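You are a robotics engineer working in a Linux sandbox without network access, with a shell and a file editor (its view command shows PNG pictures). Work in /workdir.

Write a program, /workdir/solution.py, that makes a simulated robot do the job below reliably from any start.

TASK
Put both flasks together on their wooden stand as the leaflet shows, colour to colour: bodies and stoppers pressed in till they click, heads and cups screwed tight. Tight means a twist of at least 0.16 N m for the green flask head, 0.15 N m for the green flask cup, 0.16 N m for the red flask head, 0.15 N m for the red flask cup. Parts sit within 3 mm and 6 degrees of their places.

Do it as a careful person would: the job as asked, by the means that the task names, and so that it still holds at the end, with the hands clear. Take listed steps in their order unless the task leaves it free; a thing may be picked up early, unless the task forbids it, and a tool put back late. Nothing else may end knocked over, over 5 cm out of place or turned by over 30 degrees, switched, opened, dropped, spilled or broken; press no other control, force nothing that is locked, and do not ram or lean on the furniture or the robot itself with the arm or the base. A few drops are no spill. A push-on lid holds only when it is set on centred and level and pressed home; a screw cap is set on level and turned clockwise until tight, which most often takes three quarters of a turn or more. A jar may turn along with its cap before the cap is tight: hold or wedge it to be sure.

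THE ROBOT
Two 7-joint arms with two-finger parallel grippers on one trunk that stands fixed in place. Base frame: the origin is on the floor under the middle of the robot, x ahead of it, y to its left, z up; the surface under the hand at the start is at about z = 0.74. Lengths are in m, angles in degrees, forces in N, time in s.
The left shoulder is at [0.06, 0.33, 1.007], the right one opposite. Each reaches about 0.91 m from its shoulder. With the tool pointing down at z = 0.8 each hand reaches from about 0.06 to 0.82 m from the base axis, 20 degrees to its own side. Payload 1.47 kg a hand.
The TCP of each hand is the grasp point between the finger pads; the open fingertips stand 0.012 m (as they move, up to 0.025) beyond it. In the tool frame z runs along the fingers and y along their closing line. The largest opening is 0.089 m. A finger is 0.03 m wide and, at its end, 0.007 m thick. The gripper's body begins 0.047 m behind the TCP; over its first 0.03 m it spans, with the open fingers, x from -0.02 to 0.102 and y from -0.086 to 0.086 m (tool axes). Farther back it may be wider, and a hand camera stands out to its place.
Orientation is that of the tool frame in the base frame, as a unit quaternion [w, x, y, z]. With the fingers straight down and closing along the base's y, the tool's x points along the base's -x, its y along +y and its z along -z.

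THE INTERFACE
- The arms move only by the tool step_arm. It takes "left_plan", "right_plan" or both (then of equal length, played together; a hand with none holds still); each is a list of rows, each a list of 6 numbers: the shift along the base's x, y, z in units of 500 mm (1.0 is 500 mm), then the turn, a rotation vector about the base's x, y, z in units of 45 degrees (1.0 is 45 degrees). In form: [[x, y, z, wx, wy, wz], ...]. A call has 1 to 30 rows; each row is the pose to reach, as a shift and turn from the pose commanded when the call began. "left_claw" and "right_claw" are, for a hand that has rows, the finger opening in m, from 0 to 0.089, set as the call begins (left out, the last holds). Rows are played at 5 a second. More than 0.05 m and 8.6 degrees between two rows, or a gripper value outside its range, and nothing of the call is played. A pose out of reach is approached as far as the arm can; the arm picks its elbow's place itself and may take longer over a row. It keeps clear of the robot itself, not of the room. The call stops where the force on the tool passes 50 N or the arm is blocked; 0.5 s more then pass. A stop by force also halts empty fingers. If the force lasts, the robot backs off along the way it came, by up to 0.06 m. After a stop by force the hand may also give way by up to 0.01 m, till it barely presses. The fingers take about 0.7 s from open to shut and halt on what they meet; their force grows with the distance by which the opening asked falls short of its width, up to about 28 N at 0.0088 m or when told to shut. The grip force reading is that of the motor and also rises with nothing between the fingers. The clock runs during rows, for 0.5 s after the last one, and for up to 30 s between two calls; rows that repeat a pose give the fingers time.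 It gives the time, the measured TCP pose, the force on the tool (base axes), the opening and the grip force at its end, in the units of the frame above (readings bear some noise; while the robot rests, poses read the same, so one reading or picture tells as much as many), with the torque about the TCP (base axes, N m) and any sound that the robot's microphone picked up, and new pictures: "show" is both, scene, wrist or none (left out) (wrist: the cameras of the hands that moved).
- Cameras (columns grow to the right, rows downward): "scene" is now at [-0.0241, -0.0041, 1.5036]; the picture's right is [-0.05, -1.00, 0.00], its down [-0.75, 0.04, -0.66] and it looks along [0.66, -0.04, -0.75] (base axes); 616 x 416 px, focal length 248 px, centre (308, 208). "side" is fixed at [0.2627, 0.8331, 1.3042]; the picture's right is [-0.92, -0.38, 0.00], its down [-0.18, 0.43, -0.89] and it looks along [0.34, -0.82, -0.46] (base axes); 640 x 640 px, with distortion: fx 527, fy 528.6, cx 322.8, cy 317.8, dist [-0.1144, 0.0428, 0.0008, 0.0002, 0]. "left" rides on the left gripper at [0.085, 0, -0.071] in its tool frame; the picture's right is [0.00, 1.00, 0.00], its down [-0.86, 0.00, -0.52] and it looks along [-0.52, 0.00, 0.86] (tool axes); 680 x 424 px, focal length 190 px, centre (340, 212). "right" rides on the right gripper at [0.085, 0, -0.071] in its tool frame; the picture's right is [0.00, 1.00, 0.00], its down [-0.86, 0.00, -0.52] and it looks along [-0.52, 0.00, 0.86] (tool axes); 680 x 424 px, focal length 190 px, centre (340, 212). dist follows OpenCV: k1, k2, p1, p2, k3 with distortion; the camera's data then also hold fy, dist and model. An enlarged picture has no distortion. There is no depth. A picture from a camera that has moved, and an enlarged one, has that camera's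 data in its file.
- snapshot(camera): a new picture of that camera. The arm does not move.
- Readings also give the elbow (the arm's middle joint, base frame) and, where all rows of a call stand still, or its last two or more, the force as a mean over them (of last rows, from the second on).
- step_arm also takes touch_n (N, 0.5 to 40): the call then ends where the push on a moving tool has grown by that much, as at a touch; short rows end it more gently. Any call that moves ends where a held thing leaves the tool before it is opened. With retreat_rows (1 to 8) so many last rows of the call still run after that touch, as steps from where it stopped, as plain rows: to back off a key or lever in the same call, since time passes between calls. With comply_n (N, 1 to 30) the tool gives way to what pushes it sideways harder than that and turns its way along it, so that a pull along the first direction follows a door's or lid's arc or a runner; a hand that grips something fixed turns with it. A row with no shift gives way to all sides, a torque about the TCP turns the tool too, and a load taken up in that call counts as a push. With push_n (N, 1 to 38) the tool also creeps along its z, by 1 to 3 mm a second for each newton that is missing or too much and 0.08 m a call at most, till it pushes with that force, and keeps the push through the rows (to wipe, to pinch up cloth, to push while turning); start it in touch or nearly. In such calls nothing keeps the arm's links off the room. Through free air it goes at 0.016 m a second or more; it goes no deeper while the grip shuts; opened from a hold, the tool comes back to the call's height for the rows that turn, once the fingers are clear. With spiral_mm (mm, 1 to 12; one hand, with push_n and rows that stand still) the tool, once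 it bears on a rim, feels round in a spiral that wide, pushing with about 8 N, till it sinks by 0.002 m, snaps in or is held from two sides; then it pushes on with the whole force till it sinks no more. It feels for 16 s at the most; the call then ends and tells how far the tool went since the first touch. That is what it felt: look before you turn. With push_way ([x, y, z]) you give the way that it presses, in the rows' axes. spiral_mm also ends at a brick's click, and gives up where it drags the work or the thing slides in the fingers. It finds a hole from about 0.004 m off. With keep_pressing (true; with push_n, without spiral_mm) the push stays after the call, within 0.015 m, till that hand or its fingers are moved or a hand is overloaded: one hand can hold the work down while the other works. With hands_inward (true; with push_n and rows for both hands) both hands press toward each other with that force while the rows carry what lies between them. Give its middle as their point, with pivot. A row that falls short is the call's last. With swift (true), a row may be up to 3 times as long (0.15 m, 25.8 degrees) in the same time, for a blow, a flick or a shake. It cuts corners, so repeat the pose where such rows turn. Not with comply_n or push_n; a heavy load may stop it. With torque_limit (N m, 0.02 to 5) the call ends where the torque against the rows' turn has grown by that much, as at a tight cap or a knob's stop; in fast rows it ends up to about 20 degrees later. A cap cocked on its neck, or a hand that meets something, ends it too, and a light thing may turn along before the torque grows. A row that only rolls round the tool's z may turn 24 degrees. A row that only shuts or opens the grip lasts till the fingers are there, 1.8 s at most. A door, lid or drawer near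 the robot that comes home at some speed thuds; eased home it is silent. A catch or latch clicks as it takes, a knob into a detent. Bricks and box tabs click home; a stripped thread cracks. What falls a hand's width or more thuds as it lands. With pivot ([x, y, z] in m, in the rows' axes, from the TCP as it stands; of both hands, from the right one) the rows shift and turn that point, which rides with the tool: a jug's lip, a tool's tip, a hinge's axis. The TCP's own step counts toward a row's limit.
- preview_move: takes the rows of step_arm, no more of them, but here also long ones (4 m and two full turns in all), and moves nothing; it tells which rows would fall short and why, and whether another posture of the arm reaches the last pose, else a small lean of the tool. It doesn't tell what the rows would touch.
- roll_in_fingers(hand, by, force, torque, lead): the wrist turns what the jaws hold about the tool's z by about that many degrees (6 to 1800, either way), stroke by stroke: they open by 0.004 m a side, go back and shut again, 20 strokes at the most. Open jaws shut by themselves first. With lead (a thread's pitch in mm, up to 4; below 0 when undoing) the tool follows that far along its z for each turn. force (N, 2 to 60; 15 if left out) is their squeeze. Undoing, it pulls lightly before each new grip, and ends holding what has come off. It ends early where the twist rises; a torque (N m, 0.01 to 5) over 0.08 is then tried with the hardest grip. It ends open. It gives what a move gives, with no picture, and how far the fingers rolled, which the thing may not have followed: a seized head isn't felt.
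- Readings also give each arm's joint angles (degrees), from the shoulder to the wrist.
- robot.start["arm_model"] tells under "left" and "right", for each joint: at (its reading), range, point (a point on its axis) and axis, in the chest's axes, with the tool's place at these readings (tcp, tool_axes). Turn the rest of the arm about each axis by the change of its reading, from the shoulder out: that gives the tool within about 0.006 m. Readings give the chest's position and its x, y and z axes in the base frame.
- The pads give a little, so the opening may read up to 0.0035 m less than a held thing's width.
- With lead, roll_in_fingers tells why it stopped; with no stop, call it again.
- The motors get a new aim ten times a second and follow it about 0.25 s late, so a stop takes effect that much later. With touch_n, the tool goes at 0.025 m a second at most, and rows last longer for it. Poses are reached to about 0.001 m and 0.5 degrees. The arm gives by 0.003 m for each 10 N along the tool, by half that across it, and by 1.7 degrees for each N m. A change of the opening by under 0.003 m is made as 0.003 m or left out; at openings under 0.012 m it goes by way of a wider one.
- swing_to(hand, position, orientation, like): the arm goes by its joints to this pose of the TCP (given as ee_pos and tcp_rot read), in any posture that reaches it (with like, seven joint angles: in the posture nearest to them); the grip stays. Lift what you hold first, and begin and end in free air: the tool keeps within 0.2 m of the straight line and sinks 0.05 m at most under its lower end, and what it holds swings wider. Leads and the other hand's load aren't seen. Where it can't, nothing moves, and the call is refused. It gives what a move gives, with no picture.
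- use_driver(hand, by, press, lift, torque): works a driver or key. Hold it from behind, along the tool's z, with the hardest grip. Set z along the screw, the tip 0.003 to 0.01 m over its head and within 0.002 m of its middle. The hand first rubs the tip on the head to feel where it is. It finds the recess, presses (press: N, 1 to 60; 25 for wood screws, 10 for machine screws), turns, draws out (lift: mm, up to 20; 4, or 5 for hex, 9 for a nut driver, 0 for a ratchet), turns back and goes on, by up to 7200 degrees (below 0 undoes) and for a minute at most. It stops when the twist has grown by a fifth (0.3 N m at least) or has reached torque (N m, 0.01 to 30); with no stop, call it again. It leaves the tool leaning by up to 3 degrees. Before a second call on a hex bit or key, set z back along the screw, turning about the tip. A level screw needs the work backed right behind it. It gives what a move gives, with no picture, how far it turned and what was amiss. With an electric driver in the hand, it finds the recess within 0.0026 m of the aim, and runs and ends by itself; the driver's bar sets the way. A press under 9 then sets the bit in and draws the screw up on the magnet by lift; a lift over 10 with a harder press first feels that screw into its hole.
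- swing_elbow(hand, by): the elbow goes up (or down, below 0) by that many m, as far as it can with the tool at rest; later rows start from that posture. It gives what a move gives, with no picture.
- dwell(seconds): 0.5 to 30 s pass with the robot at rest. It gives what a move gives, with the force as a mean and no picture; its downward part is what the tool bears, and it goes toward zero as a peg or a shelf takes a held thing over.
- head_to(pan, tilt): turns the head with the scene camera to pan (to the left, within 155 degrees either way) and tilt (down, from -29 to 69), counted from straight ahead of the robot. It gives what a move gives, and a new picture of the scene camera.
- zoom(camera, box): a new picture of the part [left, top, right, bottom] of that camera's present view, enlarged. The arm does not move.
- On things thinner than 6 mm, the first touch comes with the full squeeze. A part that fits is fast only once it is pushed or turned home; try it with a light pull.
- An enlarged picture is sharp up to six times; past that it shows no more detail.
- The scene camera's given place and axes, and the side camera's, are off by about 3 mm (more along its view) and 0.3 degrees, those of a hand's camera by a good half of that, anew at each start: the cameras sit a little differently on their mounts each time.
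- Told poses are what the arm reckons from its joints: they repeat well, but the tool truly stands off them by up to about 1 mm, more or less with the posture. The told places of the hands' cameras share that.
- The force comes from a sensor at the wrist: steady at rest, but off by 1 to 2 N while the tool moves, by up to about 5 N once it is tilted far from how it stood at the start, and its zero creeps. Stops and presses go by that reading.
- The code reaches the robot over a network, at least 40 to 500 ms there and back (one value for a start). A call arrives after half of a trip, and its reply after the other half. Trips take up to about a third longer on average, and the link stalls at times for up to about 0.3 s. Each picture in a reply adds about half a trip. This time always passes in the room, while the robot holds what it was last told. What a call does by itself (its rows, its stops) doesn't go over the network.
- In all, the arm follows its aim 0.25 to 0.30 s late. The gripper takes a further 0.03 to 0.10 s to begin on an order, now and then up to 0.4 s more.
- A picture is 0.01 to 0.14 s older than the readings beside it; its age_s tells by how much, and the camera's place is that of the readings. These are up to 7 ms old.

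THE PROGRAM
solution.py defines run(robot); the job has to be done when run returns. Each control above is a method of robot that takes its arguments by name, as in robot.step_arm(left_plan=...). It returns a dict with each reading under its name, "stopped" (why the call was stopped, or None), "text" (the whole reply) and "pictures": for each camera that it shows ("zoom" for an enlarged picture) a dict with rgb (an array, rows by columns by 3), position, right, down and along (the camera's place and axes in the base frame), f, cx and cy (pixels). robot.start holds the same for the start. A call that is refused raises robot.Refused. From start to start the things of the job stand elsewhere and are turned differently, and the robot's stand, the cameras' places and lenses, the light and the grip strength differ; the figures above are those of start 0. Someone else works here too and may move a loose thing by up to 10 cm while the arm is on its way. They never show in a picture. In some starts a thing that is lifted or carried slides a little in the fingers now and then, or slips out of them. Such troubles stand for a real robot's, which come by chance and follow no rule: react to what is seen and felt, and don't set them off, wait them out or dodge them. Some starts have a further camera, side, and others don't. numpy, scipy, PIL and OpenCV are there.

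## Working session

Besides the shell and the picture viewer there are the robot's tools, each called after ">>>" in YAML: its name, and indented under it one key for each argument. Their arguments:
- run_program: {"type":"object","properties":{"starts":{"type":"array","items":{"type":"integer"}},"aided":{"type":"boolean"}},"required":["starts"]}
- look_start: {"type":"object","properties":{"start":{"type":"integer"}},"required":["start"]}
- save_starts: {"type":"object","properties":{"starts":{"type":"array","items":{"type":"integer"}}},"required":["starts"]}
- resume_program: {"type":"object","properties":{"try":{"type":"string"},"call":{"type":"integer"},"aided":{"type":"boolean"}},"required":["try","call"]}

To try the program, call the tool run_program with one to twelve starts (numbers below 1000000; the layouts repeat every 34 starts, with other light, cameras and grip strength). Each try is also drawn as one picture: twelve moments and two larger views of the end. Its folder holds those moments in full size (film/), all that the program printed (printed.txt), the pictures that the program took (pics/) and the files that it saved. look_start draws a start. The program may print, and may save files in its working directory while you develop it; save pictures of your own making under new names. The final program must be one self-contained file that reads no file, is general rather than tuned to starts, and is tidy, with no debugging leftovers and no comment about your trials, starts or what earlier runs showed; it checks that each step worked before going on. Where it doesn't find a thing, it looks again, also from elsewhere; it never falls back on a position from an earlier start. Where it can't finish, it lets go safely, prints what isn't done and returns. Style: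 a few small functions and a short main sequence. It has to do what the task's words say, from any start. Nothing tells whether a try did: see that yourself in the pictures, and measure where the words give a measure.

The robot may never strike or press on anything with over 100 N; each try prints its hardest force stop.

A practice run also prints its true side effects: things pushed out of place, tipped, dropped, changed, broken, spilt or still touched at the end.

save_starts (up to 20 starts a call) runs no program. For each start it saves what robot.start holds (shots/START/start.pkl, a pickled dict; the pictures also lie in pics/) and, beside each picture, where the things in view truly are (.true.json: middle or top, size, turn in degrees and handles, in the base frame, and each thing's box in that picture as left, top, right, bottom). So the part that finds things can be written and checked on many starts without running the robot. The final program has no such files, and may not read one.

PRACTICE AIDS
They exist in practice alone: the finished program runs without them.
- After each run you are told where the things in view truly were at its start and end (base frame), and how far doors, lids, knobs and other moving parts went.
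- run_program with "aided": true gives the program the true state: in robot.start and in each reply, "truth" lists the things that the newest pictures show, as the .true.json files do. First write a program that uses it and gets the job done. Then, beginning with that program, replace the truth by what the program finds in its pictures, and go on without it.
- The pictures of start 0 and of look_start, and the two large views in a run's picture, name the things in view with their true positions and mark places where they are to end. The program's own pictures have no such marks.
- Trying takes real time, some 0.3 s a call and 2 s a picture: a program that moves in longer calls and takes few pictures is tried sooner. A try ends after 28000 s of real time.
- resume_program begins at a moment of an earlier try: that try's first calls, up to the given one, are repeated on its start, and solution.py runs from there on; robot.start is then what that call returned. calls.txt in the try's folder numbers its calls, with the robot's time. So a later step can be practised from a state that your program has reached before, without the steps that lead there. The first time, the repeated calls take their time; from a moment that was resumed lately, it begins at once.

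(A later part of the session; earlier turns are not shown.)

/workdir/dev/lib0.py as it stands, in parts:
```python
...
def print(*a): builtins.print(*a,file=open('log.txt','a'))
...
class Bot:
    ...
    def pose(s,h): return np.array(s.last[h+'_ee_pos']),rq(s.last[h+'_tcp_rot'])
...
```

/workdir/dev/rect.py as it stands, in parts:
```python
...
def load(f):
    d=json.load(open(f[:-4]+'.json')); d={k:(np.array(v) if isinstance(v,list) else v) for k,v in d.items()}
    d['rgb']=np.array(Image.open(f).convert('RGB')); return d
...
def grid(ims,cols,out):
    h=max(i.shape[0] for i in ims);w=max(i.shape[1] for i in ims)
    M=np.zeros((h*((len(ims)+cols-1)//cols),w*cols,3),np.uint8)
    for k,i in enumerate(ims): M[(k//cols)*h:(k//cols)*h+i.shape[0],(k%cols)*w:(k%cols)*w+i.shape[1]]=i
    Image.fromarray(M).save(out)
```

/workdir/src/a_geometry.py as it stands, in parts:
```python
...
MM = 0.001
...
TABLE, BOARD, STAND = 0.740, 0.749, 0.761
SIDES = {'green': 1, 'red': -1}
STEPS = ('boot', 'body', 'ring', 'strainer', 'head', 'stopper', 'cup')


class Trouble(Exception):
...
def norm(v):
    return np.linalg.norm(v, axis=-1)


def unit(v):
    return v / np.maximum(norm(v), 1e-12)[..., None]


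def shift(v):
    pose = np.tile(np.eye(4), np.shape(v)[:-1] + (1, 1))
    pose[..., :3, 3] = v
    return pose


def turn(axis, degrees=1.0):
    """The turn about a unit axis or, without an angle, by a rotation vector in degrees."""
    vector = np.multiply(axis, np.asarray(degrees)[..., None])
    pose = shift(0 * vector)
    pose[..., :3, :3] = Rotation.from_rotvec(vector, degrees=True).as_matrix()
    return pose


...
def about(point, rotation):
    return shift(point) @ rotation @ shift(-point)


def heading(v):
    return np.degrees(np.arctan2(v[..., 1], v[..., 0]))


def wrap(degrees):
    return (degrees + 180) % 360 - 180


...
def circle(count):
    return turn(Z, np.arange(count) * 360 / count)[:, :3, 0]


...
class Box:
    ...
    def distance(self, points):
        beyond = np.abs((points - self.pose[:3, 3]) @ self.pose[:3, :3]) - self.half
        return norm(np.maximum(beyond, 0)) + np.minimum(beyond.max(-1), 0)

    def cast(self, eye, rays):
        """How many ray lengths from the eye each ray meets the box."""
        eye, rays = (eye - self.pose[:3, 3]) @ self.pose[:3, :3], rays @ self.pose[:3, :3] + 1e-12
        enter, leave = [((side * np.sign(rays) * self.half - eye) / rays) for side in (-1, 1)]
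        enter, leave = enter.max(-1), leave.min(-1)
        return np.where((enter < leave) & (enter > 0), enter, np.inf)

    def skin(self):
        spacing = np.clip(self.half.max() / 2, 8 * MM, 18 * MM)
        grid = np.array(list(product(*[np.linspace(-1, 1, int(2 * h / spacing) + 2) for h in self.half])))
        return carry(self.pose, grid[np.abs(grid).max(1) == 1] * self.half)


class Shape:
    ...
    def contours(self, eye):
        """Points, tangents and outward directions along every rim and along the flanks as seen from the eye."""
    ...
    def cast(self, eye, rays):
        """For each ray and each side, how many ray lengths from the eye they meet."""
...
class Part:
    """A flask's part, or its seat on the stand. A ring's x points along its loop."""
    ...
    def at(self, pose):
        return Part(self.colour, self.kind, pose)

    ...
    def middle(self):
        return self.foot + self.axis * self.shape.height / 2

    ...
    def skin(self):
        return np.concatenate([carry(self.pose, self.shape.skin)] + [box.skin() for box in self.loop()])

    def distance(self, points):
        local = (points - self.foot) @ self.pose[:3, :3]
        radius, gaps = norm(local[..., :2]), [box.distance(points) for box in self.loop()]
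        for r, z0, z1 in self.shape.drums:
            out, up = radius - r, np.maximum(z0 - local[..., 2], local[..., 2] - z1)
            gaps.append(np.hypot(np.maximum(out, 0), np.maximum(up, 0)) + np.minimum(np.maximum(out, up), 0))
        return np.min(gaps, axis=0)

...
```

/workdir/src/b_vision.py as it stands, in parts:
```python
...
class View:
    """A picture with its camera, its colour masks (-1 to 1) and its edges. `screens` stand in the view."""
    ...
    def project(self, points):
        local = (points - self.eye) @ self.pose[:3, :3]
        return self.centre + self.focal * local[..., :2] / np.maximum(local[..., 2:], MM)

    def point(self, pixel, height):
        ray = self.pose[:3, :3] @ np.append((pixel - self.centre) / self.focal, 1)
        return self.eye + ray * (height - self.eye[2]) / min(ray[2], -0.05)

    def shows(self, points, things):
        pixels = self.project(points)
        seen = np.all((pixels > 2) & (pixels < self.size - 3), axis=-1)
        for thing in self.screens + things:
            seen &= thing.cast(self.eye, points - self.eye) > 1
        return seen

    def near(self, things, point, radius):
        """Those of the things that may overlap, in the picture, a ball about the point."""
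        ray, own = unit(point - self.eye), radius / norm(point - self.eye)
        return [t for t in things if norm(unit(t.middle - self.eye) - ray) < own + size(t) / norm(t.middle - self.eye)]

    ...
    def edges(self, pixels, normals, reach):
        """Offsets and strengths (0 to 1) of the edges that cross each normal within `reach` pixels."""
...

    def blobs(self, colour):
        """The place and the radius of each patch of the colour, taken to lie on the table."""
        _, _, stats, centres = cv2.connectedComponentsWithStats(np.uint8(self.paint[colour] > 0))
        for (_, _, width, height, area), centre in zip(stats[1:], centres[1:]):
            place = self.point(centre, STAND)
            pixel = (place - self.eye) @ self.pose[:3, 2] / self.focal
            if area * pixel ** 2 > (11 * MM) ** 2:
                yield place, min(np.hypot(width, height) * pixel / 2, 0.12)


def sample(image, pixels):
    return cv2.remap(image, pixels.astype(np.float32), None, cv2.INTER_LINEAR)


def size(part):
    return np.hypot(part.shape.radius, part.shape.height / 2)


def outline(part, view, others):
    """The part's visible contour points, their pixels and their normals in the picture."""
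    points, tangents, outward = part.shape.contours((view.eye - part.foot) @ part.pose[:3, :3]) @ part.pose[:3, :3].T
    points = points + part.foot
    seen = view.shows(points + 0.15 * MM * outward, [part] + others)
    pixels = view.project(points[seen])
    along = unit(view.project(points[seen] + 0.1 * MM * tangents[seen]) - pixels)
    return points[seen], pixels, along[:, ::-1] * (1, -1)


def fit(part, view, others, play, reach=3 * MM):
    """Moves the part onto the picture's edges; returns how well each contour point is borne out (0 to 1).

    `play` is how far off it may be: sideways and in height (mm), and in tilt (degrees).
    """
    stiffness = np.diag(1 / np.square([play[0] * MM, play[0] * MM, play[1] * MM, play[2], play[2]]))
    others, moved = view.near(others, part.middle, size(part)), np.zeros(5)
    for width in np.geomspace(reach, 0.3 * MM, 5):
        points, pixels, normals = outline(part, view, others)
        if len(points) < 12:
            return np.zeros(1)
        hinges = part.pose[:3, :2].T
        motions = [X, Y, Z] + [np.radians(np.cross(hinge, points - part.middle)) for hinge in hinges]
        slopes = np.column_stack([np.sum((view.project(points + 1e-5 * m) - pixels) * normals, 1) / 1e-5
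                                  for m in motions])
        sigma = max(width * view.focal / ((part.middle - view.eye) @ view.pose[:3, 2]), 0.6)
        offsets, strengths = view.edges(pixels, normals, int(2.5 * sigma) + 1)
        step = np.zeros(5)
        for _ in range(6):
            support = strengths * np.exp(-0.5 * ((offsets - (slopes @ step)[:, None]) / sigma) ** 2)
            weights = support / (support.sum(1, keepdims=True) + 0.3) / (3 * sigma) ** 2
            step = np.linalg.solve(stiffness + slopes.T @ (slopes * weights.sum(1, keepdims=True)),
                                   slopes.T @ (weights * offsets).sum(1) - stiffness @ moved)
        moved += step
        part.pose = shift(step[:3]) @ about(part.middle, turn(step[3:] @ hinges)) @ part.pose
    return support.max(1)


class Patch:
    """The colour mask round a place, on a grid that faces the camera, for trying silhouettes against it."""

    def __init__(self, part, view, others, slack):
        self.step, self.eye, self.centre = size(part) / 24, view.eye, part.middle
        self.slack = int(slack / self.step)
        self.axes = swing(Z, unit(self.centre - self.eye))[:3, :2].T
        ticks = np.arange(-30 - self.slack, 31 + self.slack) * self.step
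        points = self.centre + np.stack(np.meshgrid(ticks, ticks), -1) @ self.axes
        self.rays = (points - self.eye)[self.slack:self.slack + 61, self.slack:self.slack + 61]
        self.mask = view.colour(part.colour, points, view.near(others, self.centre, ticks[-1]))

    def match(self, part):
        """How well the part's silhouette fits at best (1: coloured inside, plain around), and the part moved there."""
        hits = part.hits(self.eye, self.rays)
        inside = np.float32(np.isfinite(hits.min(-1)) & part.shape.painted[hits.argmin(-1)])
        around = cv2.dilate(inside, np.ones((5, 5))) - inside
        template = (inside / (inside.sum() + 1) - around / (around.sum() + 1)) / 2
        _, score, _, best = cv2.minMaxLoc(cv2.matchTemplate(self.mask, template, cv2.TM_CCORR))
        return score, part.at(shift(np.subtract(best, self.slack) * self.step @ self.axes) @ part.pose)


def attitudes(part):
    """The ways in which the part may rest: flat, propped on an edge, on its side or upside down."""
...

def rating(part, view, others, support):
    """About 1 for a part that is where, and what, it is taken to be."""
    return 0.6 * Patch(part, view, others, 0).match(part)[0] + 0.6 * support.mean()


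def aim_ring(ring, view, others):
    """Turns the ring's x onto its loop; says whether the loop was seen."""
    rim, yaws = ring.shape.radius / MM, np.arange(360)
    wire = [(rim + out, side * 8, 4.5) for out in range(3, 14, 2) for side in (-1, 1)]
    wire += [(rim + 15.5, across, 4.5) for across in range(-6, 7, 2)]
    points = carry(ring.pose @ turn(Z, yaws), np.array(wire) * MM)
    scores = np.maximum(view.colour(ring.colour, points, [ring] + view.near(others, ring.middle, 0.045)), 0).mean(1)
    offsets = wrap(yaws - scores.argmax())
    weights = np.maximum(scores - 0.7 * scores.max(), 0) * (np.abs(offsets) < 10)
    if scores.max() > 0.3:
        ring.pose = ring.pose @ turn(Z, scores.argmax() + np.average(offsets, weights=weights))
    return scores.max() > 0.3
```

View /workdir/pics/m.png

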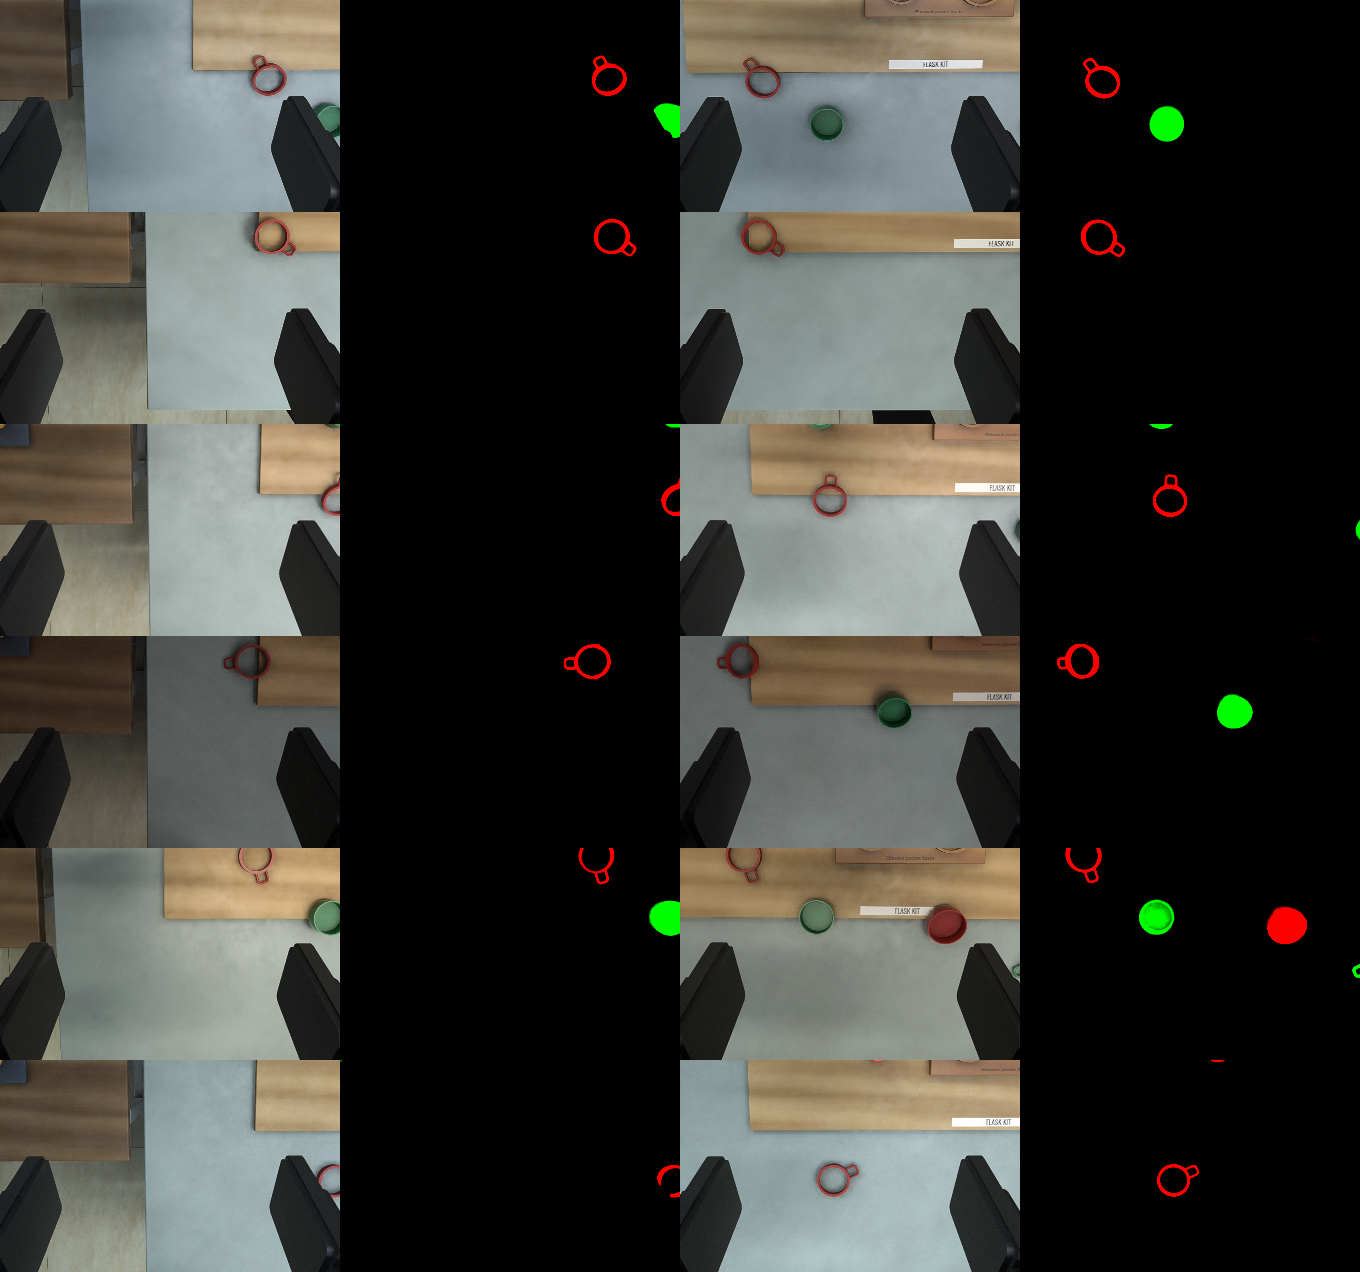

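```bash
cd /workdir/src && python3 - <<'E'
s=open('b_vision.py').read()
old=s[s.index('    def blobs(self, colour):'):s.index('def sample(')]
new='''    def blobs(self, colour, known):
        """The place of each patch of the colour that no known part accounts for, taken to lie on the table."""
        mask = np.uint8(self.paint[colour] > 0)
        for part in known:
            if part.colour == colour:
                grown = part.skin() + 5 * MM * unit(part.skin() - part.middle)
                cv2.fillConvexPoly(mask, cv2.convexHull(np.int32(self.project(grown).clip(-1e4, 1e4))), 0)
        _, _, stats, centres = cv2.connectedComponentsWithStats(mask)
        for area, centre in zip(stats[1:, cv2.CC_STAT_AREA], centres[1:]):
            place = self.point(centre, STAND)
            if np.sqrt(area) * ((place - self.eye) @ self.pose[:3, 2]) / self.focal > 12 * MM:
                yield place


'''
s=s.replace(old,new)
s=s.replace('''        return score, part.at(shift(np.subtract(best, self.slack) * self.step @ self.axes) @ part.pose)''','''        step = self.step * norm(part.middle - self.eye) / norm(self.centre - self.eye)
        return score, part.at(shift(np.subtract(best, self.slack) * step @ self.axes) @ part.pose)''')
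open('b_vision.py','w').write(s)
E
cat > c_world.py <<'E'
# ---------------------------------------------------------------- what is known of the table

class World:
    """The parts as last seen, which of them are mounted, and the furniture, which is laid out from the stand."""

    def __init__(self):
        self.parts, self.mounted = {}, set()
        self.origin, self.floors, self.walls = None, [Box((-2000, -2000, 0), (2000, 2000, TABLE / MM))], []

    def furnish(self):
        green, red = (self.parts[colour, 'seat'].foot for colour in SIDES)
        self.origin = shift((green + red) / 2 * (1, 1, 0) + TABLE * Z) @ turn(Z, heading(green - red) - 90)
        square = shift(self.origin[:3, 3])
        board = Box((-140, -400, -50), (140, 400, (BOARD - TABLE) / MM), square)
        stand = Box((-52, -115, -50), (52, 115, (STAND - TABLE) / MM), self.origin)
        leaflet = Box((0, 90, -50), (150, 560, 340), square @ shift(0.16 * X) @ turn(Y, 30))
        paper_roll = Box((250, -640, 0), (500, 10, 165), square)
        side_wall = Box((-1000, -900, 0), (1000, -635, 1500), square)
        self.floors[1:], self.walls = [board, stand], [leaflet, paper_roll, side_wall]

    def others(self, *parts):
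        left_out = {(part.colour, part.kind) for part in parts}
        return [part for key, part in self.parts.items() if key not in left_out]

    def note(self, part):
        self.parts[part.colour, part.kind] = part

    def ground(self, point):
        above = np.append(point[:2], 2.0)
        return 2.0 - min(box.cast(above, -Z) for box in self.floors)

    def hover(self, part):
        """How far the part's lowest point is above what lies under its middle."""
        return part.skin()[:, 2].min() - (STAND if part.kind == 'seat' else self.ground(part.middle))

    def rested(self, part, eye):
        """The part moved along the line of sight until it rests."""
        ray = part.middle - eye
        return part.at(shift(ray * self.hover(part) / -ray[2]) @ part.pose)

    def may_hold(self, place):
        """Whether a part could lie there."""
        if self.origin is None:
            return 0.4 < place[0] < 0.8 and abs(place[1]) < 0.35
        x, y, _ = place - self.origin[:3, 3]
        return -0.42 < x < 0.3 and abs(y) < 0.63 and self.walls[0].distance(place) > 5 * MM

    def sight(self, view, place, wanted):
        """Fits each wanted part, in each way it may rest, to what is seen at a place. Gives (rating, part) pairs."""
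        others, guesses = self.others(*wanted), []
        for part in wanted:
            part = self.rested(part.at(shift(place - Z * part.shape.height / 2)), view.eye)
            patch = Patch(part, view, others, size(part))
            tried = [patch.match(self.rested(part.at(pose), view.eye)) for pose in attitudes(part)]
            guesses += tried[:1] + best(tried[1:], 3)
        for score, guess in best(guesses, 10):
            if score > 0.45:
                guess = self.rested(guess, view.eye)
                score = measure(guess, view, others, (5, 4, 10), size(guess) / 9)
                yield score - min(abs(self.hover(guess)) * 8, 0.15), self.rested(guess, view.eye)

    def identify(self, views, wanted):
        """Notes those of the wanted parts that the views show, the surest first; returns the rest."""
        for part in wanted:
            self.parts.pop((part.colour, part.kind), None)
        while wanted:
            sightings = []
            for view, colour in product(views, SIDES):
                kin = [part for part in wanted if part.colour == colour]
                for place in filter(self.may_hold, view.blobs(colour, self.others()) if kin else ()):
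                    sightings += self.sight(view, place, kin)
            for score, part in best(sightings):
                if score > SURE and (part.colour, part.kind) not in self.parts and self.has_room(part):
                    self.note(part)
            missing = [part for part in wanted if (part.colour, part.kind) not in self.parts]
            if len(missing) == len(wanted):
                break
            wanted = missing
        return wanted

    def has_room(self, part):
        return all(min(other.distance(part.middle), part.distance(other.middle)) > 2 * MM for other in self.others())


def best(scored, count=None):
    return sorted(scored, key=lambda pair: -pair[0])[:count]


E
python3 - <<'E'
s=open('/workdir/src/b_vision.py').read()
old=s[s.index('def rating('):s.index('def aim_ring')]
new='''def measure(part, view, others, play, reach=3 * MM):
    """Fits the part and rates the outcome: about 1 if it is what, and where, it is taken to be."""
    support = fit(part, view, others, play, reach)
    if part.kind == 'ring':
        aim_ring(part, view, others)
    part.feat = (Patch(part, view, others, 0).match(part)[0], support.mean(), len(support), view)
    return 0.6 * part.feat[0] + 0.6 * support.mean()


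'''
open('/workdir/src/b_vision.py','w').write(s.replace(old,new))
s=open('/workdir/src/a_geometry.py').read()
open('/workdir/src/a_geometry.py','w').write(s.replace("'stopper', 'cup')\n","'stopper', 'cup')\nSURE = 0.68\n"))
E
cat > /workdir/dev/tools.py <<'E'
import glob,pickle,time,sys
sys.path.insert(0,'/workdir/dev')
def source(upto='z'): return ''.join(open(f).read() for f in sorted(glob.glob('/workdir/src/*.py')) if f.split('/')[-1][0]<=upto)
import numpy as np, cv2
from rect import grid
np.set_printoptions(precision=1,suppress=True,linewidth=220,legacy='1.25')
def key(name): return ('green' if 'green' in name or 'small' in name else 'red'),name.split()[-1]
def truths(T):
    out={}
    for n,t in (T.items() if isinstance(T,dict) else [(t['name'],t) for t in T]):
        c=np.array(t['centre'])
        if n=='flask stand':
            for col,sg in(('green',1),('red',-1)): out[col,'seat']=(c+[0,.06*sg,.0065],0,0)
        elif key(n)[1] in('boot','body','ring','strainer','head','stopper','cup'):
            if 'ring' in n: c=c-0.0085*np.array([np.cos(np.radians(t['yaw'])),np.sin(np.radians(t['yaw'])),0])
            out[key(n)]=(c,t['tilt'],t['yaw'])
    return out
E
cat > /tmp/p2.py <<'E'
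import sys; sys.path.insert(0,'/workdir/dev')
from tools import *; exec(source('c'))
import os
LOG=[]
_s=World.sight
def sight(self,view,place,wanted):
    r=list(_s(self,view,place,wanted)); LOG.append(r); return r
World.sight=sight
for s in map(int,sys.argv[1:]):
    D=pickle.load(open(f'/workdir/runs/009_start{s}/survey.pkl','rb')); T=truths(D['truth']); LOG.clear()
    views=[View(p) for h,p,_ in D['pics'] if p['f']>300]; w=World(); t0=time.time()
    m=w.identify(views[4:],[Part(c,'seat') for c in SIDES]); w.furnish(); t1=time.time()
    m+=w.identify(views,[Part(c,k) for c in SIDES for k in STEPS]); print('start',s,'time %.1f %.1f'%(t1-t0,time.time()-t1),len(LOG),'missing',[str(p) for p in m])
    S=[x for r in LOG for x in r]
    for k,(c,tilt,yaw) in sorted(T.items()):
        good=[sc for sc,p in S if (p.colour,p.kind)==k and norm(p.middle-c)<0.012 and abs(p.tilt-tilt)<10]
        wrong=best([(sc,p) for sc,p in S if p.colour==k[0] and (((p.kind==k[1])!=(norm(p.middle-c)<0.02)) or p.kind==k[1] and abs(p.tilt-tilt)>=20)],1)
        p=w.parts.get(k); bad=p is None or norm(p.middle-c)>0.006 or abs(p.tilt-tilt)>6 or (k[1]=='ring' and abs(wrap(heading(p.pose[:3,0])-yaw))>6)
        if bad or max(good)-(wrong[0][0] if wrong else 0)<0.08 or max(good)<0.8: print('  ','BAD' if bad else '   ',k,tilt,'best %.2f'%max(good+[0]),'wrong',[(round(a,2),b.kind,round(b.tilt)) for a,b in wrong],'' if p is None else ((p.middle-c)*1e3,round(p.tilt)))
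E
cd /workdir && OMP_NUM_THREADS=1 python3 /tmp/p2.py 35 36 37 38
```

```text
start 35 time 0.2 11.9 46 missing []
       ('green', 'cup') 0 best 0.91 wrong [(0.9, 'cup', 2)] (array([ 0.2, -4.4,  0.7]), 2)
       ('green', 'head') 0 best 0.92 wrong [(0.9, 'cup', 2)] (array([-2.4,  3.2,  0. ]), 0)
       ('red', 'boot') 0 best 0.82 wrong [(0.75, 'cup', 15)] (array([ 1.9, -1. ,  0.5]), 1)
       ('red', 'cup') 0 best 0.95 wrong [(0.87, 'cup', 3)] (array([-2.3,  3.6,  0.3]), 1)
       ('red', 'head') 0 best 0.91 wrong [(0.87, 'cup', 3)] (array([ 0.4, -0.6,  0.3]), 1)
       ('red', 'stopper') 0 best 0.93 wrong [(0.85, 'stopper', 50)] (array([ 1.3, -1.3,  0.5]), 3)
start 36 time 0.2 13.5 49 missing []
       ('green', 'cup') 0 best 0.93 wrong [(0.85, 'cup', 3)] (array([0.1, 0.6, 0.6]), 1)
       ('green', 'head') 0 best 0.88 wrong [(0.85, 'cup', 3)] (array([0.4, 0.1, 0.2]), 1)
       ('red', 'boot') 0 best 0.75 wrong [(0.71, 'cup', 15)] (array([-0.5, -0.4,  0.1]), 0)
       ('red', 'cup') 0 best 0.93 wrong [(0.89, 'cup', 4)] (array([ 0.7, -0.5,  0.4]), 1)
       ('red', 'head') 0 best 0.96 wrong [(0.89, 'cup', 4)] (array([-0.5,  0.8,  0.1]), 0)
       ('red', 'stopper') 0 best 0.90 wrong [(0.85, 'stopper', 51)] (array([-0.8,  0.8,  0.1]), 1)
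start 37 time 0.1 12.2 42 missing ['green stopper']
       ('green', 'body') 82 best 0.87 wrong [(0.81, 'body', 99)] (array([-0.7,  1.2,  0.8]), 82)
       ('green', 'boot') 20 best 0.78 wrong [(0.71, 'boot', 167)] (array([ 0.3, -0.1,  0.3]), 19)
       ('green', 'cup') 0 best 0.93 wrong [(0.9, 'cup', 2)] (array([ 1.3, -0.9,  0.7]), 2)
       ('green', 'head') 0 best 0.91 wrong [(0.9, 'cup', 2)] (array([-0.5,  1.2,  0.2]), 1)
   BAD ('green', 'stopper') 57 best 0.64 wrong [(0.61, 'stopper', 82)] 
       ('red', 'body') 90 best 0.89 wrong [(0.82, 'body', 91)] (array([1.3, 0.2, 1.3]), 89)
       ('red', 'stopper') 0 best 0.85 wrong [(0.81, 'stopper', 51)] (array([ 2.1, -0.1,  0.3]), 2)
start 38 time 0.2 12.9 51 missing []
       ('green', 'body') 90 best 0.85 wrong [(0.81, 'body', 92)] (array([-0.7, -2. ,  2.4]), 88)
       ('green', 'cup') 0 best 0.90 wrong [(0.91, 'cup', 4)] (array([1. , 2.7, 0.4]), 1)
       ('green', 'head') 0 best 0.92 wrong [(0.91, 'cup', 4)] (array([-0.7, -1.2,  0.3]), 1)
       ('red', 'cup') 0 best 0.85 wrong [(0.85, 'cup', 2)] (array([-0.4, -1.6,  0.7]), 2)
       ('red', 'stopper') 0 best 0.90 wrong [(0.83, 'stopper', 55)] (array([1.5, 2.7, 0.1]), 1)
```

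```bash
cd /workdir && cat > /tmp/p3.py <<'E'
import sys; sys.path.insert(0,'/workdir/dev')
from tools import *; exec(source('c'))
ROWS=[]; cur=[]
def measure(part, view, others, play, reach=3*MM):
    sup=fit(part,view,others,play,reach)
    pa=Patch(part,view,others,0); col=pa.match(part)[0]
    pts,px,n=outline(part,view,view.near(others,part.middle,size(part)))
    free=np.ones(view.size[::-1],np.uint8)
    sc=view.focal/((part.middle-view.eye)@view.pose[:3,2])
    for u,v in zip(px,n):
        t=v[::-1]*(1,-1)*1.4*MM*sc; cv2.line(free,tuple(np.int32(np.round(u-t))),tuple(np.int32(np.round(u+t))),0,int(max(4,1.2*MM*sc)))
    hits=part.hits(pa.eye,pa.rays); ins=np.isfinite(hits.min(-1))&part.shape.painted[hits.argmin(-1)]
    q=view.project(pa.eye+pa.rays); g=norm(sample(view.tensor,q)); un=((g/(g+0.02**2))**2*sample(free.astype(np.float32),q))[ins].sum()/max(ins.sum(),1)
    f=[col,sup.mean(),np.log((sup.sum()+1)/(2*np.pi*size(part)/2.5/MM)),un]
    cur.append((part,f)); return 0.6*col+0.6*sup.mean()
_s=World.sight
def sight(self,view,place,wanted):
    cur.clear(); r=list(_s(self,view,place,wanted)); g=[]
    for (sc,p),(p0,f) in zip(r,cur):
        c,tilt,_=T[p.colour,p.kind]; d=norm(p.middle-c); dt=abs(p.tilt-tilt)
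        lab=1 if d<0.007 and dt<7 else 0 if d>0.012 or dt>20 else -1
        g.append((lab,f+[min(abs(self.hover(p0)),0.02)*100],str(p),round(p.tilt),s))
    ROWS.append(g); return r
World.sight=sight
for s in map(int,sys.argv[2:]):
    D=pickle.load(open(f'/workdir/runs/009_start{s}/survey.pkl','rb')); T=truths(D['truth'])
    views=[View(p) for h,p,_ in D['pics'] if p['f']>300]; w=World()
    m=w.identify(views[4:],[Part(c,'seat') for c in SIDES]); w.furnish()
    m+=w.identify(views,[Part(c,k) for c in SIDES for k in STEPS])
pickle.dump(ROWS,open(sys.argv[1],'wb'))
E
export OMP_NUM_THREADS=1 OPENBLAS_NUM_THREADS=1; python3 /tmp/p3.py /tmp/r1.pkl 35 36 37 38 39 40 & python3 /tmp/p3.py /tmp/r2.pkl 41 42 43 44 45 46; wait
cat > /tmp/p4.py <<'E'
import pickle,numpy as np
from scipy.optimize import minimize
from collections import Counter
G=pickle.load(open('/tmp/r1.pkl','rb'))+pickle.load(open('/tmp/r2.pkl','rb'))
G=[[e for e in g if e[0]>=0] for g in G]; G=[g for g in G if g]
def loss(w,use):
    L=0
    for g in G:
        z=np.array([e[1] for e in g])@(w[:-1]*use)+w[-1]; y=np.array([e[0] for e in g])==1
        a=np.logaddexp.reduce(np.r_[z,0]); L+=a-(np.logaddexp.reduce(z[y]) if y.any() else 0)
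    return L+1e-3*(w**2).sum()
for use in([1,1,0,0,1],[1,1,1,0,1],[1,1,0,1,1],[1,1,1,1,1]):
    r=minimize(loss,np.zeros(6),args=(np.array(use),)); print(use,round(r.fun,1),r.x.round(1),len(G))
    if use==[1,1,1,0,1]: w=r.x
for g in G:
    z=np.array([e[1] for e in g])@w[:-1]+w[-1]; y=np.array([e[0] for e in g])==1
    if y.any() and (z[y].max()<1 or (~y).any() and z[y].max()<z[~y].max()+1): print('true',round(z[y].max(),1),[g[i][2:] for i in np.flatnonzero(y)][0],np.round(g[np.flatnonzero(y)[z[y].argmax()]][1],2),'false',(round(z[~y].max(),1),g[np.flatnonzero(~y)[z[~y].argmax()]][2:]) if (~y).any() else '')
    if not y.any() and z.max()>-1: print('none',round(z.max(),1),g[z.argmax()][2:],np.round(g[z.argmax()][1],2))
E
python3 /tmp/p4.py | sed 's/np.float64//g'
```

```text
[1, 1, 0, 0, 1] 93.9 [ 10.5  19.8   0.    0.   -3.3 -15.7] 354
[1, 1, 1, 0, 1] 91.2 [  9.1  18.    1.6   0.   -2.9 -14. ] 354
[1, 1, 0, 1, 1] 79.9 [  9.8  18.3   0.  -10.9  -2.8 -12.9] 354
[1, 1, 1, 1, 1] 79.9 [  9.8  18.3  -0.  -10.9  -2.8 -12.9] 354
none 0.2 ('green stopper', 47, 35) [0.8  0.43 0.25 0.06 0.41]
none 2.2 ('green cup', 76, 35) [0.52 0.66 0.4  0.23 0.42]
true 5.4 ('red head', 0, 35) [0.85 0.61 0.83 0.07 0.25] false ((5.0), ('red cup', 3, 35))
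true -0.7 ('red boot', 4, 35) [0.66 0.49 0.37 0.13 0.71] false ((1.8), ('red cup', 12, 35))
none -0.3 ('red body', 82, 35) [0.83 0.55 0.14 0.13 1.37]
true 3.8 ('red boot', 1, 35) [0.85 0.58 0.56 0.07 0.45] false ((3.3), ('red cup', 15, 35))
true 0.6 ('green body', 88, 36) [ 0.69  0.53 -0.19  0.25  0.31] false ((-2.1), ('green cup', 90, 36))
true -2.5 ('green boot', 1, 36) [ 0.55  0.4  -0.19  0.14  0.14] false ((2.9), ('green cup', 75, 36))
true 0.9 ('red stopper', 3, 36) [ 0.6   0.54 -0.24  0.03  0.  ] false ((-0.0), ('red stopper', 58, 36))
true -0.5 ('red boot', 7, 36) [0.63 0.46 0.1  0.14 0.22] false ((-5.2), ('red cup', 19, 36))
true 2.0 ('red boot', 0, 36) [0.8  0.49 0.37 0.09 0.25] false ((2.1), ('red cup', 15, 36))
true -1.9 ('green stopper', 60, 37) [ 0.69  0.34 -0.16  0.35  0.03] false ((-1.1), ('green stopper', 82, 37))
true -1.0 ('green stopper', 56, 37) [0.64 0.39 0.1  0.25 0.02] false ((-1.2), ('green stopper', 80, 37))
true 6.6 ('green head', 1, 37) [0.89 0.63 0.85 0.03 0.09] false ((5.7), ('green cup', 2, 37))
true -3.7 ('green body', 86, 37) [ 0.78  0.26 -0.52  0.1   0.26] false ((1.1), ('green body', 97, 37))
true 0.6 ('red body', 91, 37) [ 0.53  0.55 -0.04  0.09  0.05] false ((-5.3), ('red cup', 95, 37))
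true -1.9 ('green stopper', 60, 37) [ 0.69  0.34 -0.16  0.35  0.03] false ((-1.1), ('green stopper', 82, 37))
true -1.0 ('green stopper', 56, 37) [0.64 0.39 0.1  0.25 0.02] false ((-1.2), ('green stopper', 80, 37))
true 6.8 ('green head', 1, 38) [0.9  0.65 0.87 0.02 0.17] false ((6.1), ('green cup', 4, 38))
none 0.6 ('green stopper', 51, 39) [0.86 0.4  0.13 0.1  0.22]
none 3.2 ('red cup', 75, 39) [0.47 0.71 0.47 0.23 0.24]
none 0.7 ('red cup', 91, 40) [0.63 0.52 0.14 0.25 0.26]
none 2.5 ('red cup', 76, 40) [0.53 0.66 0.41 0.34 0.32]
none 1.0 ('red body', 92, 40) [ 0.92  0.44 -0.29  0.28  0.29]
true -3.6 ('green body', 3, 41) [ 0.49  0.42 -0.19  0.29  0.45] false ((-4.2), ('green stopper', 56, 41))
none 1.3 ('green stopper', 51, 41) [0.85 0.44 0.23 0.08 0.24]
none -0.6 ('red cup', 92, 41) [0.6  0.43 0.16 0.16 0.04]
true 4.4 ('red stopper', 5, 41) [0.81 0.59 0.24 0.03 0.01] false ((3.4), ('red stopper', 52, 41))
true -3.6 ('green body', 3, 41) [ 0.49  0.42 -0.19  0.29  0.45] false 
none 0.2 ('green stopper', 51, 42) [0.85 0.38 0.08 0.08 0.21]
true 0.0 ('red body', 87, 42) [ 0.68  0.6  -0.56  0.19  0.71] false ((-3.4), ('red cup', 89, 42))
true 4.0 ('red head', 3, 42) [0.77 0.58 0.66 0.09 0.19] false ((4.1), ('red cup', 5, 42))
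true 5.0 ('green body', 90, 42) [0.9  0.56 0.73 0.05 0.17] false ((4.3), ('green cup', 3, 42))
true 4.0 ('red stopper', 6, 42) [0.83 0.58 0.21 0.01 0.14] false ((3.4), ('red stopper', 47, 42))
none -0.1 ('green stopper', 51, 43) [0.85 0.36 0.06 0.1  0.13]
none 2.3 ('red cup', 7, 43) [0.79 0.51 0.22 0.34 0.16]
none 2.7 ('green cup', 180, 43) [0.84 0.48 0.25 0.06 0.01]
none 2.7 ('red cup', 6, 43) [0.85 0.5  0.19 0.31 0.11]
true 3.5 ('green head', 1, 44) [0.79 0.6  0.67 0.09 0.55] false ((3.3), ('green cup', 5, 44))
true -1.4 ('green boot', 17, 44) [ 0.52  0.57 -0.02  0.15  0.79] false ((-2.2), ('green cup', 17, 44))
true 6.6 ('red head', 0, 44) [0.87 0.65 0.9  0.08 0.17] false ((6.1), ('red cup', 3, 44))
true 5.8 ('green head', 1, 44) [0.87 0.64 0.86 0.02 0.39] false ((5.9), ('green cup', 3, 44))
true 2.5 ('red body', 90, 44) [ 0.94  0.54 -0.06  0.22  0.56] false ((1.8), ('red body', 91, 44))
true 2.1 ('red boot', 0, 44) [0.87 0.5  0.39 0.18 0.52] false ((4.0), ('red boot', 179, 44))
true 3.6 ('green stopper', 5, 45) [0.74 0.57 0.36 0.   0.04] false ((3.0), ('green stopper', 53, 45))
true 5.9 ('red head', 1, 45) [0.87 0.6  0.8  0.08 0.06] false ((5.2), ('red cup', 3, 45))
true -0.3 ('red body', 87, 45) [ 0.61  0.58 -0.65  0.2   0.42] false ((-9.6), ('red body', 3, 45))
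true 3.6 ('green head', 1, 46) [0.82 0.53 0.68 0.03 0.18] false ((5.1), ('green cup', 2, 46))
true 7.4 ('red head', 0, 46) [0.88 0.69 0.93 0.07 0.23] false ((6.6), ('red cup', 3, 46))
true 0.7 ('green boot', 13, 46) [0.5  0.61 0.02 0.12 0.31] false ((-3.7), ('green cup', 17, 46))
true -0.2 ('green stopper', 1, 46) [ 0.46  0.56 -0.23  0.02  0.04] false ((-0.2), ('green stopper', 57, 46))
true 0.8 ('red cup', 2, 46) [ 0.45  0.65 -0.19  0.06  0.25] false ((-3.3), ('red cup', 29, 46))
true 7.1 ('red head', 1, 46) [0.88 0.66 0.92 0.05 0.11] false ((6.2), ('red cup', 2, 46))
```

```bash
cd /workdir && python3 - <<'E'
s=open('/tmp/p3.py').read()
s=s.replace("    f=[col,sup.mean(),np.log((sup.sum()+1)/(2*np.pi*size(part)/2.5/MM)),un]\n","""    P,Tg,O=part.shape.contours((view.eye-part.foot)@part.pose[:3,:3])@part.pose[:3,:3].T; P=P+part.foot; seen=view.shows(P+0.15*MM*O,[part]+view.near(others,part.middle,size(part)))
    sil=np.isinf(part.cast(view.eye,(P+0.15*MM*O)[seen]-view.eye))
    if len(px)<12 or sil.sum()<5: f=[0]*7
    else:
        sg=max(0.3*MM*sc,0.6); off,st=view.edges(px,n,int(2.5*sg)+1); su=(st*np.exp(-0.5*(off/sg)**2)).max(1); N=sil.sum()
        whole=view.shows(part.skin(),[]).mean()
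        L=sample(view.light,q); lab=hits.argmin(-1); ins2=ins&(sample(free.astype(np.float32),q)>0.5); res=0; yy,xx=np.mgrid[-1:1:61j,-1:1:61j]
        for k in np.unique(lab[ins2]):
            m=ins2&(lab==k); A=np.c_[np.ones(m.sum()),xx[m],yy[m]]; res+=np.abs(L[m]-A@np.linalg.lstsq(A,L[m],rcond=None)[0]).sum()
        f=[col,su[sil].mean(),su[~sil].sum()/N,(~sil).sum()/N,un,whole,res/max(ins2.sum(),1)]
""")
s=s.replace("ROWS=[]; cur=[]","""ROWS=[]; cur=[]
_v=View.__init__
def vi(self,p,*a): _v(self,p,*a); self.light=cv2.GaussianBlur(np.log(p['rgb'].astype(np.float32)+15).mean(2),(0,0),0.8)
View.__init__=vi""")
open('/tmp/p3.py','w').write(s)
s=open('/tmp/p4.py').read()
s=s.replace("for use in([1,1,0,0,1],[1,1,1,0,1],[1,1,0,1,1],[1,1,1,1,1]):","for use in([1,1,1,1,0,0,0,1],[1,1,1,1,0,1,0,1],[1,1,1,1,1,1,0,1],[1,1,1,1,0,1,1,1],[1,1,1,1,1,1,1,1]):").replace("np.zeros(6)","np.zeros(9)").replace("use==[1,1,1,0,1]","use==[1,1,1,1,0,1,0,1]")
open('/tmp/p4.py','w').write(s)
E
export OMP_NUM_THREADS=1 OPENBLAS_NUM_THREADS=1; python3 /tmp/p3.py /tmp/r1.pkl 35 36 37 38 39 40 & python3 /tmp/p3.py /tmp/r2.pkl 41 42 43 44 45 46; wait; python3 /tmp/p4.py | sed 's/np.float64//g'
```

```text
[1, 1, 1, 1, 0, 0, 0, 1] 56.3 [  8.2   9.3  18.7  -5.1   0.    0.    0.   -3.7 -11.5] 354
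[1, 1, 1, 1, 0, 1, 0, 1] 55.6 [  6.5  10.1  19.7  -5.4   0.    2.1   0.   -3.6 -12.5] 354
[1, 1, 1, 1, 1, 1, 0, 1] 55.4 [  6.7  10.4  20.   -5.2   1.7   2.1   0.   -3.7 -13.3] 354
[1, 1, 1, 1, 0, 1, 1, 1] 55.2 [  6.   10.   19.1  -5.7   0.    2.   -3.9  -3.5 -11.3] 354
[1, 1, 1, 1, 1, 1, 1, 1] 53.5 [  5.7  11.7  19.7  -5.7   9.9   1.5 -14.5  -3.8 -12.5] 354
true -0.3 ('green body', 90, 35) [0.96 0.58 0.12 0.54 0.16 1.   0.09 0.38] false ((-2.9), ('green body', 92, 35))
none -0.1 ('red body', 83, 35) [0.82 0.76 0.47 1.25 0.13 0.95 0.04 1.46]
none 1.1 ('red body', 82, 35) [0.82 0.72 0.52 1.25 0.13 0.95 0.03 1.26]
true 0.9 ('green body', 88, 36) [0.69 0.69 0.29 0.87 0.25 0.94 0.11 0.31] false ((-2.7), ('green cup', 90, 36))
true -1.8 ('green stopper', 60, 37) [0.69 0.34 0.33 1.07 0.35 1.   0.12 0.03] false ((-1.3), ('green stopper', 82, 37))
true 1.9 ('green body', 81, 37) [0.91 0.73 0.13 0.5  0.07 1.   0.05 0.26] false ((1.6), ('green body', 99, 37))
true -0.9 ('green stopper', 56, 37) [0.64 0.41 0.29 0.81 0.25 1.   0.08 0.02] false ((-0.7), ('green stopper', 7, 37))
true -4.3 ('green body', 86, 37) [0.78 0.29 0.24 1.06 0.1  1.   0.06 0.26] false ((1.5), ('green body', 97, 37))
true -1.8 ('green stopper', 60, 37) [0.69 0.34 0.33 1.07 0.35 1.   0.12 0.03] false ((-1.3), ('green stopper', 82, 37))
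true -0.9 ('green stopper', 56, 37) [0.64 0.41 0.29 0.81 0.25 1.   0.08 0.02] false ((-0.7), ('green stopper', 7, 37))
true 1.7 ('green body', 88, 38) [0.95 0.63 0.21 0.65 0.18 1.   0.09 0.32] false ((0.8), ('green body', 92, 38))
none 0.6 ('red cup', 91, 40) [0.63 0.58 0.28 0.64 0.25 1.   0.1  0.26]
true 0.8 ('green body', 89, 40) [0.63 0.76 0.19 0.54 0.17 0.48 0.09 0.07] false ((-2.3), ('green boot', 91, 40))
none -0.5 ('red body', 92, 40) [0.92 0.57 0.11 0.56 0.28 1.   0.12 0.29]
true -3.7 ('green body', 3, 41) [0.49 0.63 0.27 1.21 0.29 1.   0.1  0.45] false ((-3.9), ('green stopper', 56, 41))
none 0.2 ('green stopper', 51, 41) [0.85 0.55 0.25 0.84 0.08 1.   0.01 0.24]
true 4.3 ('red stopper', 5, 41) [0.81 0.85 0.32 1.02 0.03 1.   0.01 0.01] false ((3.5), ('red stopper', 52, 41))
true -3.7 ('green body', 3, 41) [0.49 0.63 0.27 1.21 0.29 1.   0.1  0.45] false 
none -0.7 ('green stopper', 51, 42) [0.85 0.49 0.24 0.87 0.08 1.   0.02 0.21]
true -1.2 ('red body', 87, 42) [0.68 0.72 0.21 0.54 0.19 0.5  0.12 0.71] false ((-3.9), ('red cup', 89, 42))
true 2.3 ('red stopper', 6, 42) [0.83 0.95 0.16 0.89 0.01 1.   0.01 0.14] false ((2.2), ('red stopper', 47, 42))
none 1.4 ('red cup', 7, 43) [0.79 0.6  0.25 0.66 0.34 1.   0.19 0.16]
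none 2.1 ('green cup', 180, 43) [0.84 0.73 0.3  1.14 0.06 1.   0.02 0.01]
none 1.8 ('red cup', 6, 43) [0.85 0.63 0.25 0.77 0.31 1.   0.15 0.11]
true 1.3 ('red body', 90, 44) [0.94 0.73 0.18 0.59 0.22 1.   0.11 0.56] false ((0.5), ('red body', 91, 44))
none 2.6 ('green strainer', 74, 44) [0.4  0.74 0.65 1.27 0.07 0.2  0.07 0.35]
true 0.9 ('green body', 91, 45) [0.86 0.75 0.14 0.44 0.15 0.75 0.1  0.44] false ((-0.9), ('green body', 91, 45))
true 1.2 ('red body', 89, 45) [0.61 0.74 0.31 0.6  0.19 0.45 0.13 0.41] false ((0.3), ('red cup', 91, 45))
true -0.6 ('red body', 87, 45) [0.61 0.69 0.25 0.62 0.2  0.44 0.13 0.42] false ((-9.1), ('red body', 3, 45))
true 5.7 ('green head', 1, 46) [0.79 0.8  0.65 1.56 0.03 1.   0.01 0.41] false ((5.8), ('green cup', 2, 46))
```

```bash
cd /workdir && python3 - <<'E'
s=open('/workdir/src/b_vision.py').read()
old=s[s.index('def outline('):s.index('class Patch')]
new='''def outline(part, view, others):
    """The part's visible contour points, their pixels, their normals there, and which are on its silhouette."""
    points, tangents, outward = part.shape.contours((view.eye - part.foot) @ part.pose[:3, :3]) @ part.pose[:3, :3].T
    points = points + part.foot
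    beside = points + 0.15 * MM * outward
    own = part.cast(view.eye, beside - view.eye)
    seen = view.shows(beside, others) & (own > 1)
    pixels = view.project(points[seen])
    along = unit(view.project(points[seen] + 0.1 * MM * tangents[seen]) - pixels)
    return points[seen], pixels, along[:, ::-1] * (1, -1), np.isinf(own[seen])


def fit(part, view, others, play, reach):
    """Moves the part onto the picture's edges; returns how well they bear out its silhouette and its inner rims.

    `play` is how far off it may be: sideways and in height (mm), and in tilt (degrees).
    """
    stiffness = np.diag(1 / np.square([play[0] * MM, play[0] * MM, play[1] * MM, play[2], play[2]]))
    others, moved = view.near(others, part.middle, size(part)), np.zeros(5)
    for width in np.geomspace(reach, 0.3 * MM, 5):
        points, pixels, normals, outer = outline(part, view, others)
        if len(points) < 12:
            return 0
        hinges = part.pose[:3, :2].T
        motions = [X, Y, Z] + [np.radians(np.cross(hinge, points - part.middle)) for hinge in hinges]
        slopes = np.column_stack([np.sum((view.project(points + 1e-5 * m) - pixels) * normals, 1) / 1e-5
                                  for m in motions])
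        sigma = max(width * view.focal / ((part.middle - view.eye) @ view.pose[:3, 2]), 0.6)
        offsets, strengths = view.edges(pixels, normals, int(2.5 * sigma) + 1)
        step = np.zeros(5)
        for _ in range(6):
            support = strengths * np.exp(-0.5 * ((offsets - (slopes @ step)[:, None]) / sigma) ** 2)
            weights = support / (support.sum(1, keepdims=True) + 0.3) / (3 * sigma) ** 2
            step = np.linalg.solve(stiffness + slopes.T @ (slopes * weights.sum(1, keepdims=True)),
                                   slopes.T @ (weights * offsets).sum(1) - stiffness @ moved)
        moved += step
        part.pose = shift(step[:3]) @ about(part.middle, turn(step[3:] @ hinges)) @ part.pose
    support = support.max(1)
    return (support[outer].sum() / 2 + np.sum(support[~outer] - 0.27)) / max(outer.sum(), len(points) / 3)


'''
s=s.replace(old,new)
old=s[s.index('def measure('):s.index('def aim_ring')]
new='''def measure(part, view, others, play, reach=3 * MM):
    """Fits the part and rates the outcome: about 1 if it is what, and where, it is taken to be."""
    edges = fit(part, view, others, play, reach)
    if part.kind == 'ring':
        aim_ring(part, view, others)
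    return edges + 0.4 * Patch(part, view, others, 0).match(part)[0]


'''
open('/workdir/src/b_vision.py','w').write(s.replace(old,new))
s=open('/workdir/src/a_geometry.py').read(); open('/workdir/src/a_geometry.py','w').write(s.replace('SURE = 0.68','SURE = 0.6'))
s=open('/workdir/src/c_world.py').read(); open('/workdir/src/c_world.py','w').write(s.replace("min(abs(self.hover(guess)) * 8, 0.15)","min(abs(self.hover(guess)) * 15, 0.25)"))
E
cat >> dev/tools.py <<'E'
def overlay(ns,pic,parts,view=None,others=(),crop=None,scale=1,size=340):
    v=view or ns['View'](pic); im=(255*(pic['rgb']/255.)**(1/1.4)).astype(np.uint8)
    if crop is not None:
        u=v.project(crop[0]); r=crop[1]*v.focal/((crop[0]-v.eye)@v.pose[:3,2]); scale=size/2/r; off=size/2-u*scale
        im=cv2.warpAffine(im,np.array([[scale,0,off[0]],[0,scale,off[1]]]),(size,size),flags=cv2.INTER_CUBIC)
    else: im=cv2.resize(im,None,fx=scale,fy=scale,interpolation=cv2.INTER_CUBIC); off=(scale-1)/2
    for p in parts:
        for u in ns['outline'](p,v,[o for o in list(parts)+list(others) if o is not p])[1]: cv2.circle(im,tuple(np.round((u*scale+off)*16).astype(int)),14,(0,255,255),-1,cv2.LINE_AA,4)
    return im
E
cat > /tmp/p5.py <<'E'
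import sys; sys.path.insert(0,'/workdir/dev')
from tools import *; exec(source('c'))
ims=[]
for s,k in((37,('green','stopper')),(41,('green','body')),(37,('green','body')),(35,('green','body'))):
    D=pickle.load(open(f'/workdir/runs/009_start{s}/survey.pkl','rb')); T=truths(D['truth']); c=T[k][0]
    pics=[p for h,p,_ in D['pics'] if p['f']>300]; views=[View(p) for p in pics]; w=World()
    w.identify(views[4:],[Part(c,'seat') for c in SIDES]); w.furnish()
    for p,v in zip(pics,views):
        if v.shows(c[None],[])[0]:
            pl=min(v.blobs(k[0],[]),key=lambda q:norm(q-c)); r=best(list(w.sight(v,pl,[Part(*k)]))); print(s,k,[(round(a,2),round(b.tilt),round(norm(b.middle-c)*1e3)) for a,b in r])
            ims.append(overlay(globals(),p,[b for a,b in r[:1]],crop=(c,size(Part(*k))*1.6)))
grid(ims,4,'/workdir/pics/m.png')
E
python3 /tmp/p5.py
```

```text
37 ('green', 'stopper') [(0.58, 49, 3), (0.52, 60, 2), (0.52, 82, 3), (0.43, 8, 2)]
37 ('green', 'stopper') [(0.54, 56, 3), (0.51, 7, 5), (0.47, 80, 5), (0.31, 96, 2)]
41 ('green', 'body') [(0.41, 3, 3)]
37 ('green', 'body') [(0.68, 82, 2), (0.67, 81, 2), (0.67, 99, 25), (-0.01, 2, 46)]
37 ('green', 'body') [(0.66, 97, 24), (0.47, 90, 8), (0.38, 86, 5)]
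35 ('green', 'body') [(0.58, 90, 5), (0.46, 92, 27), (0.45, 91, 27), (-0.03, 1, 41)]
```

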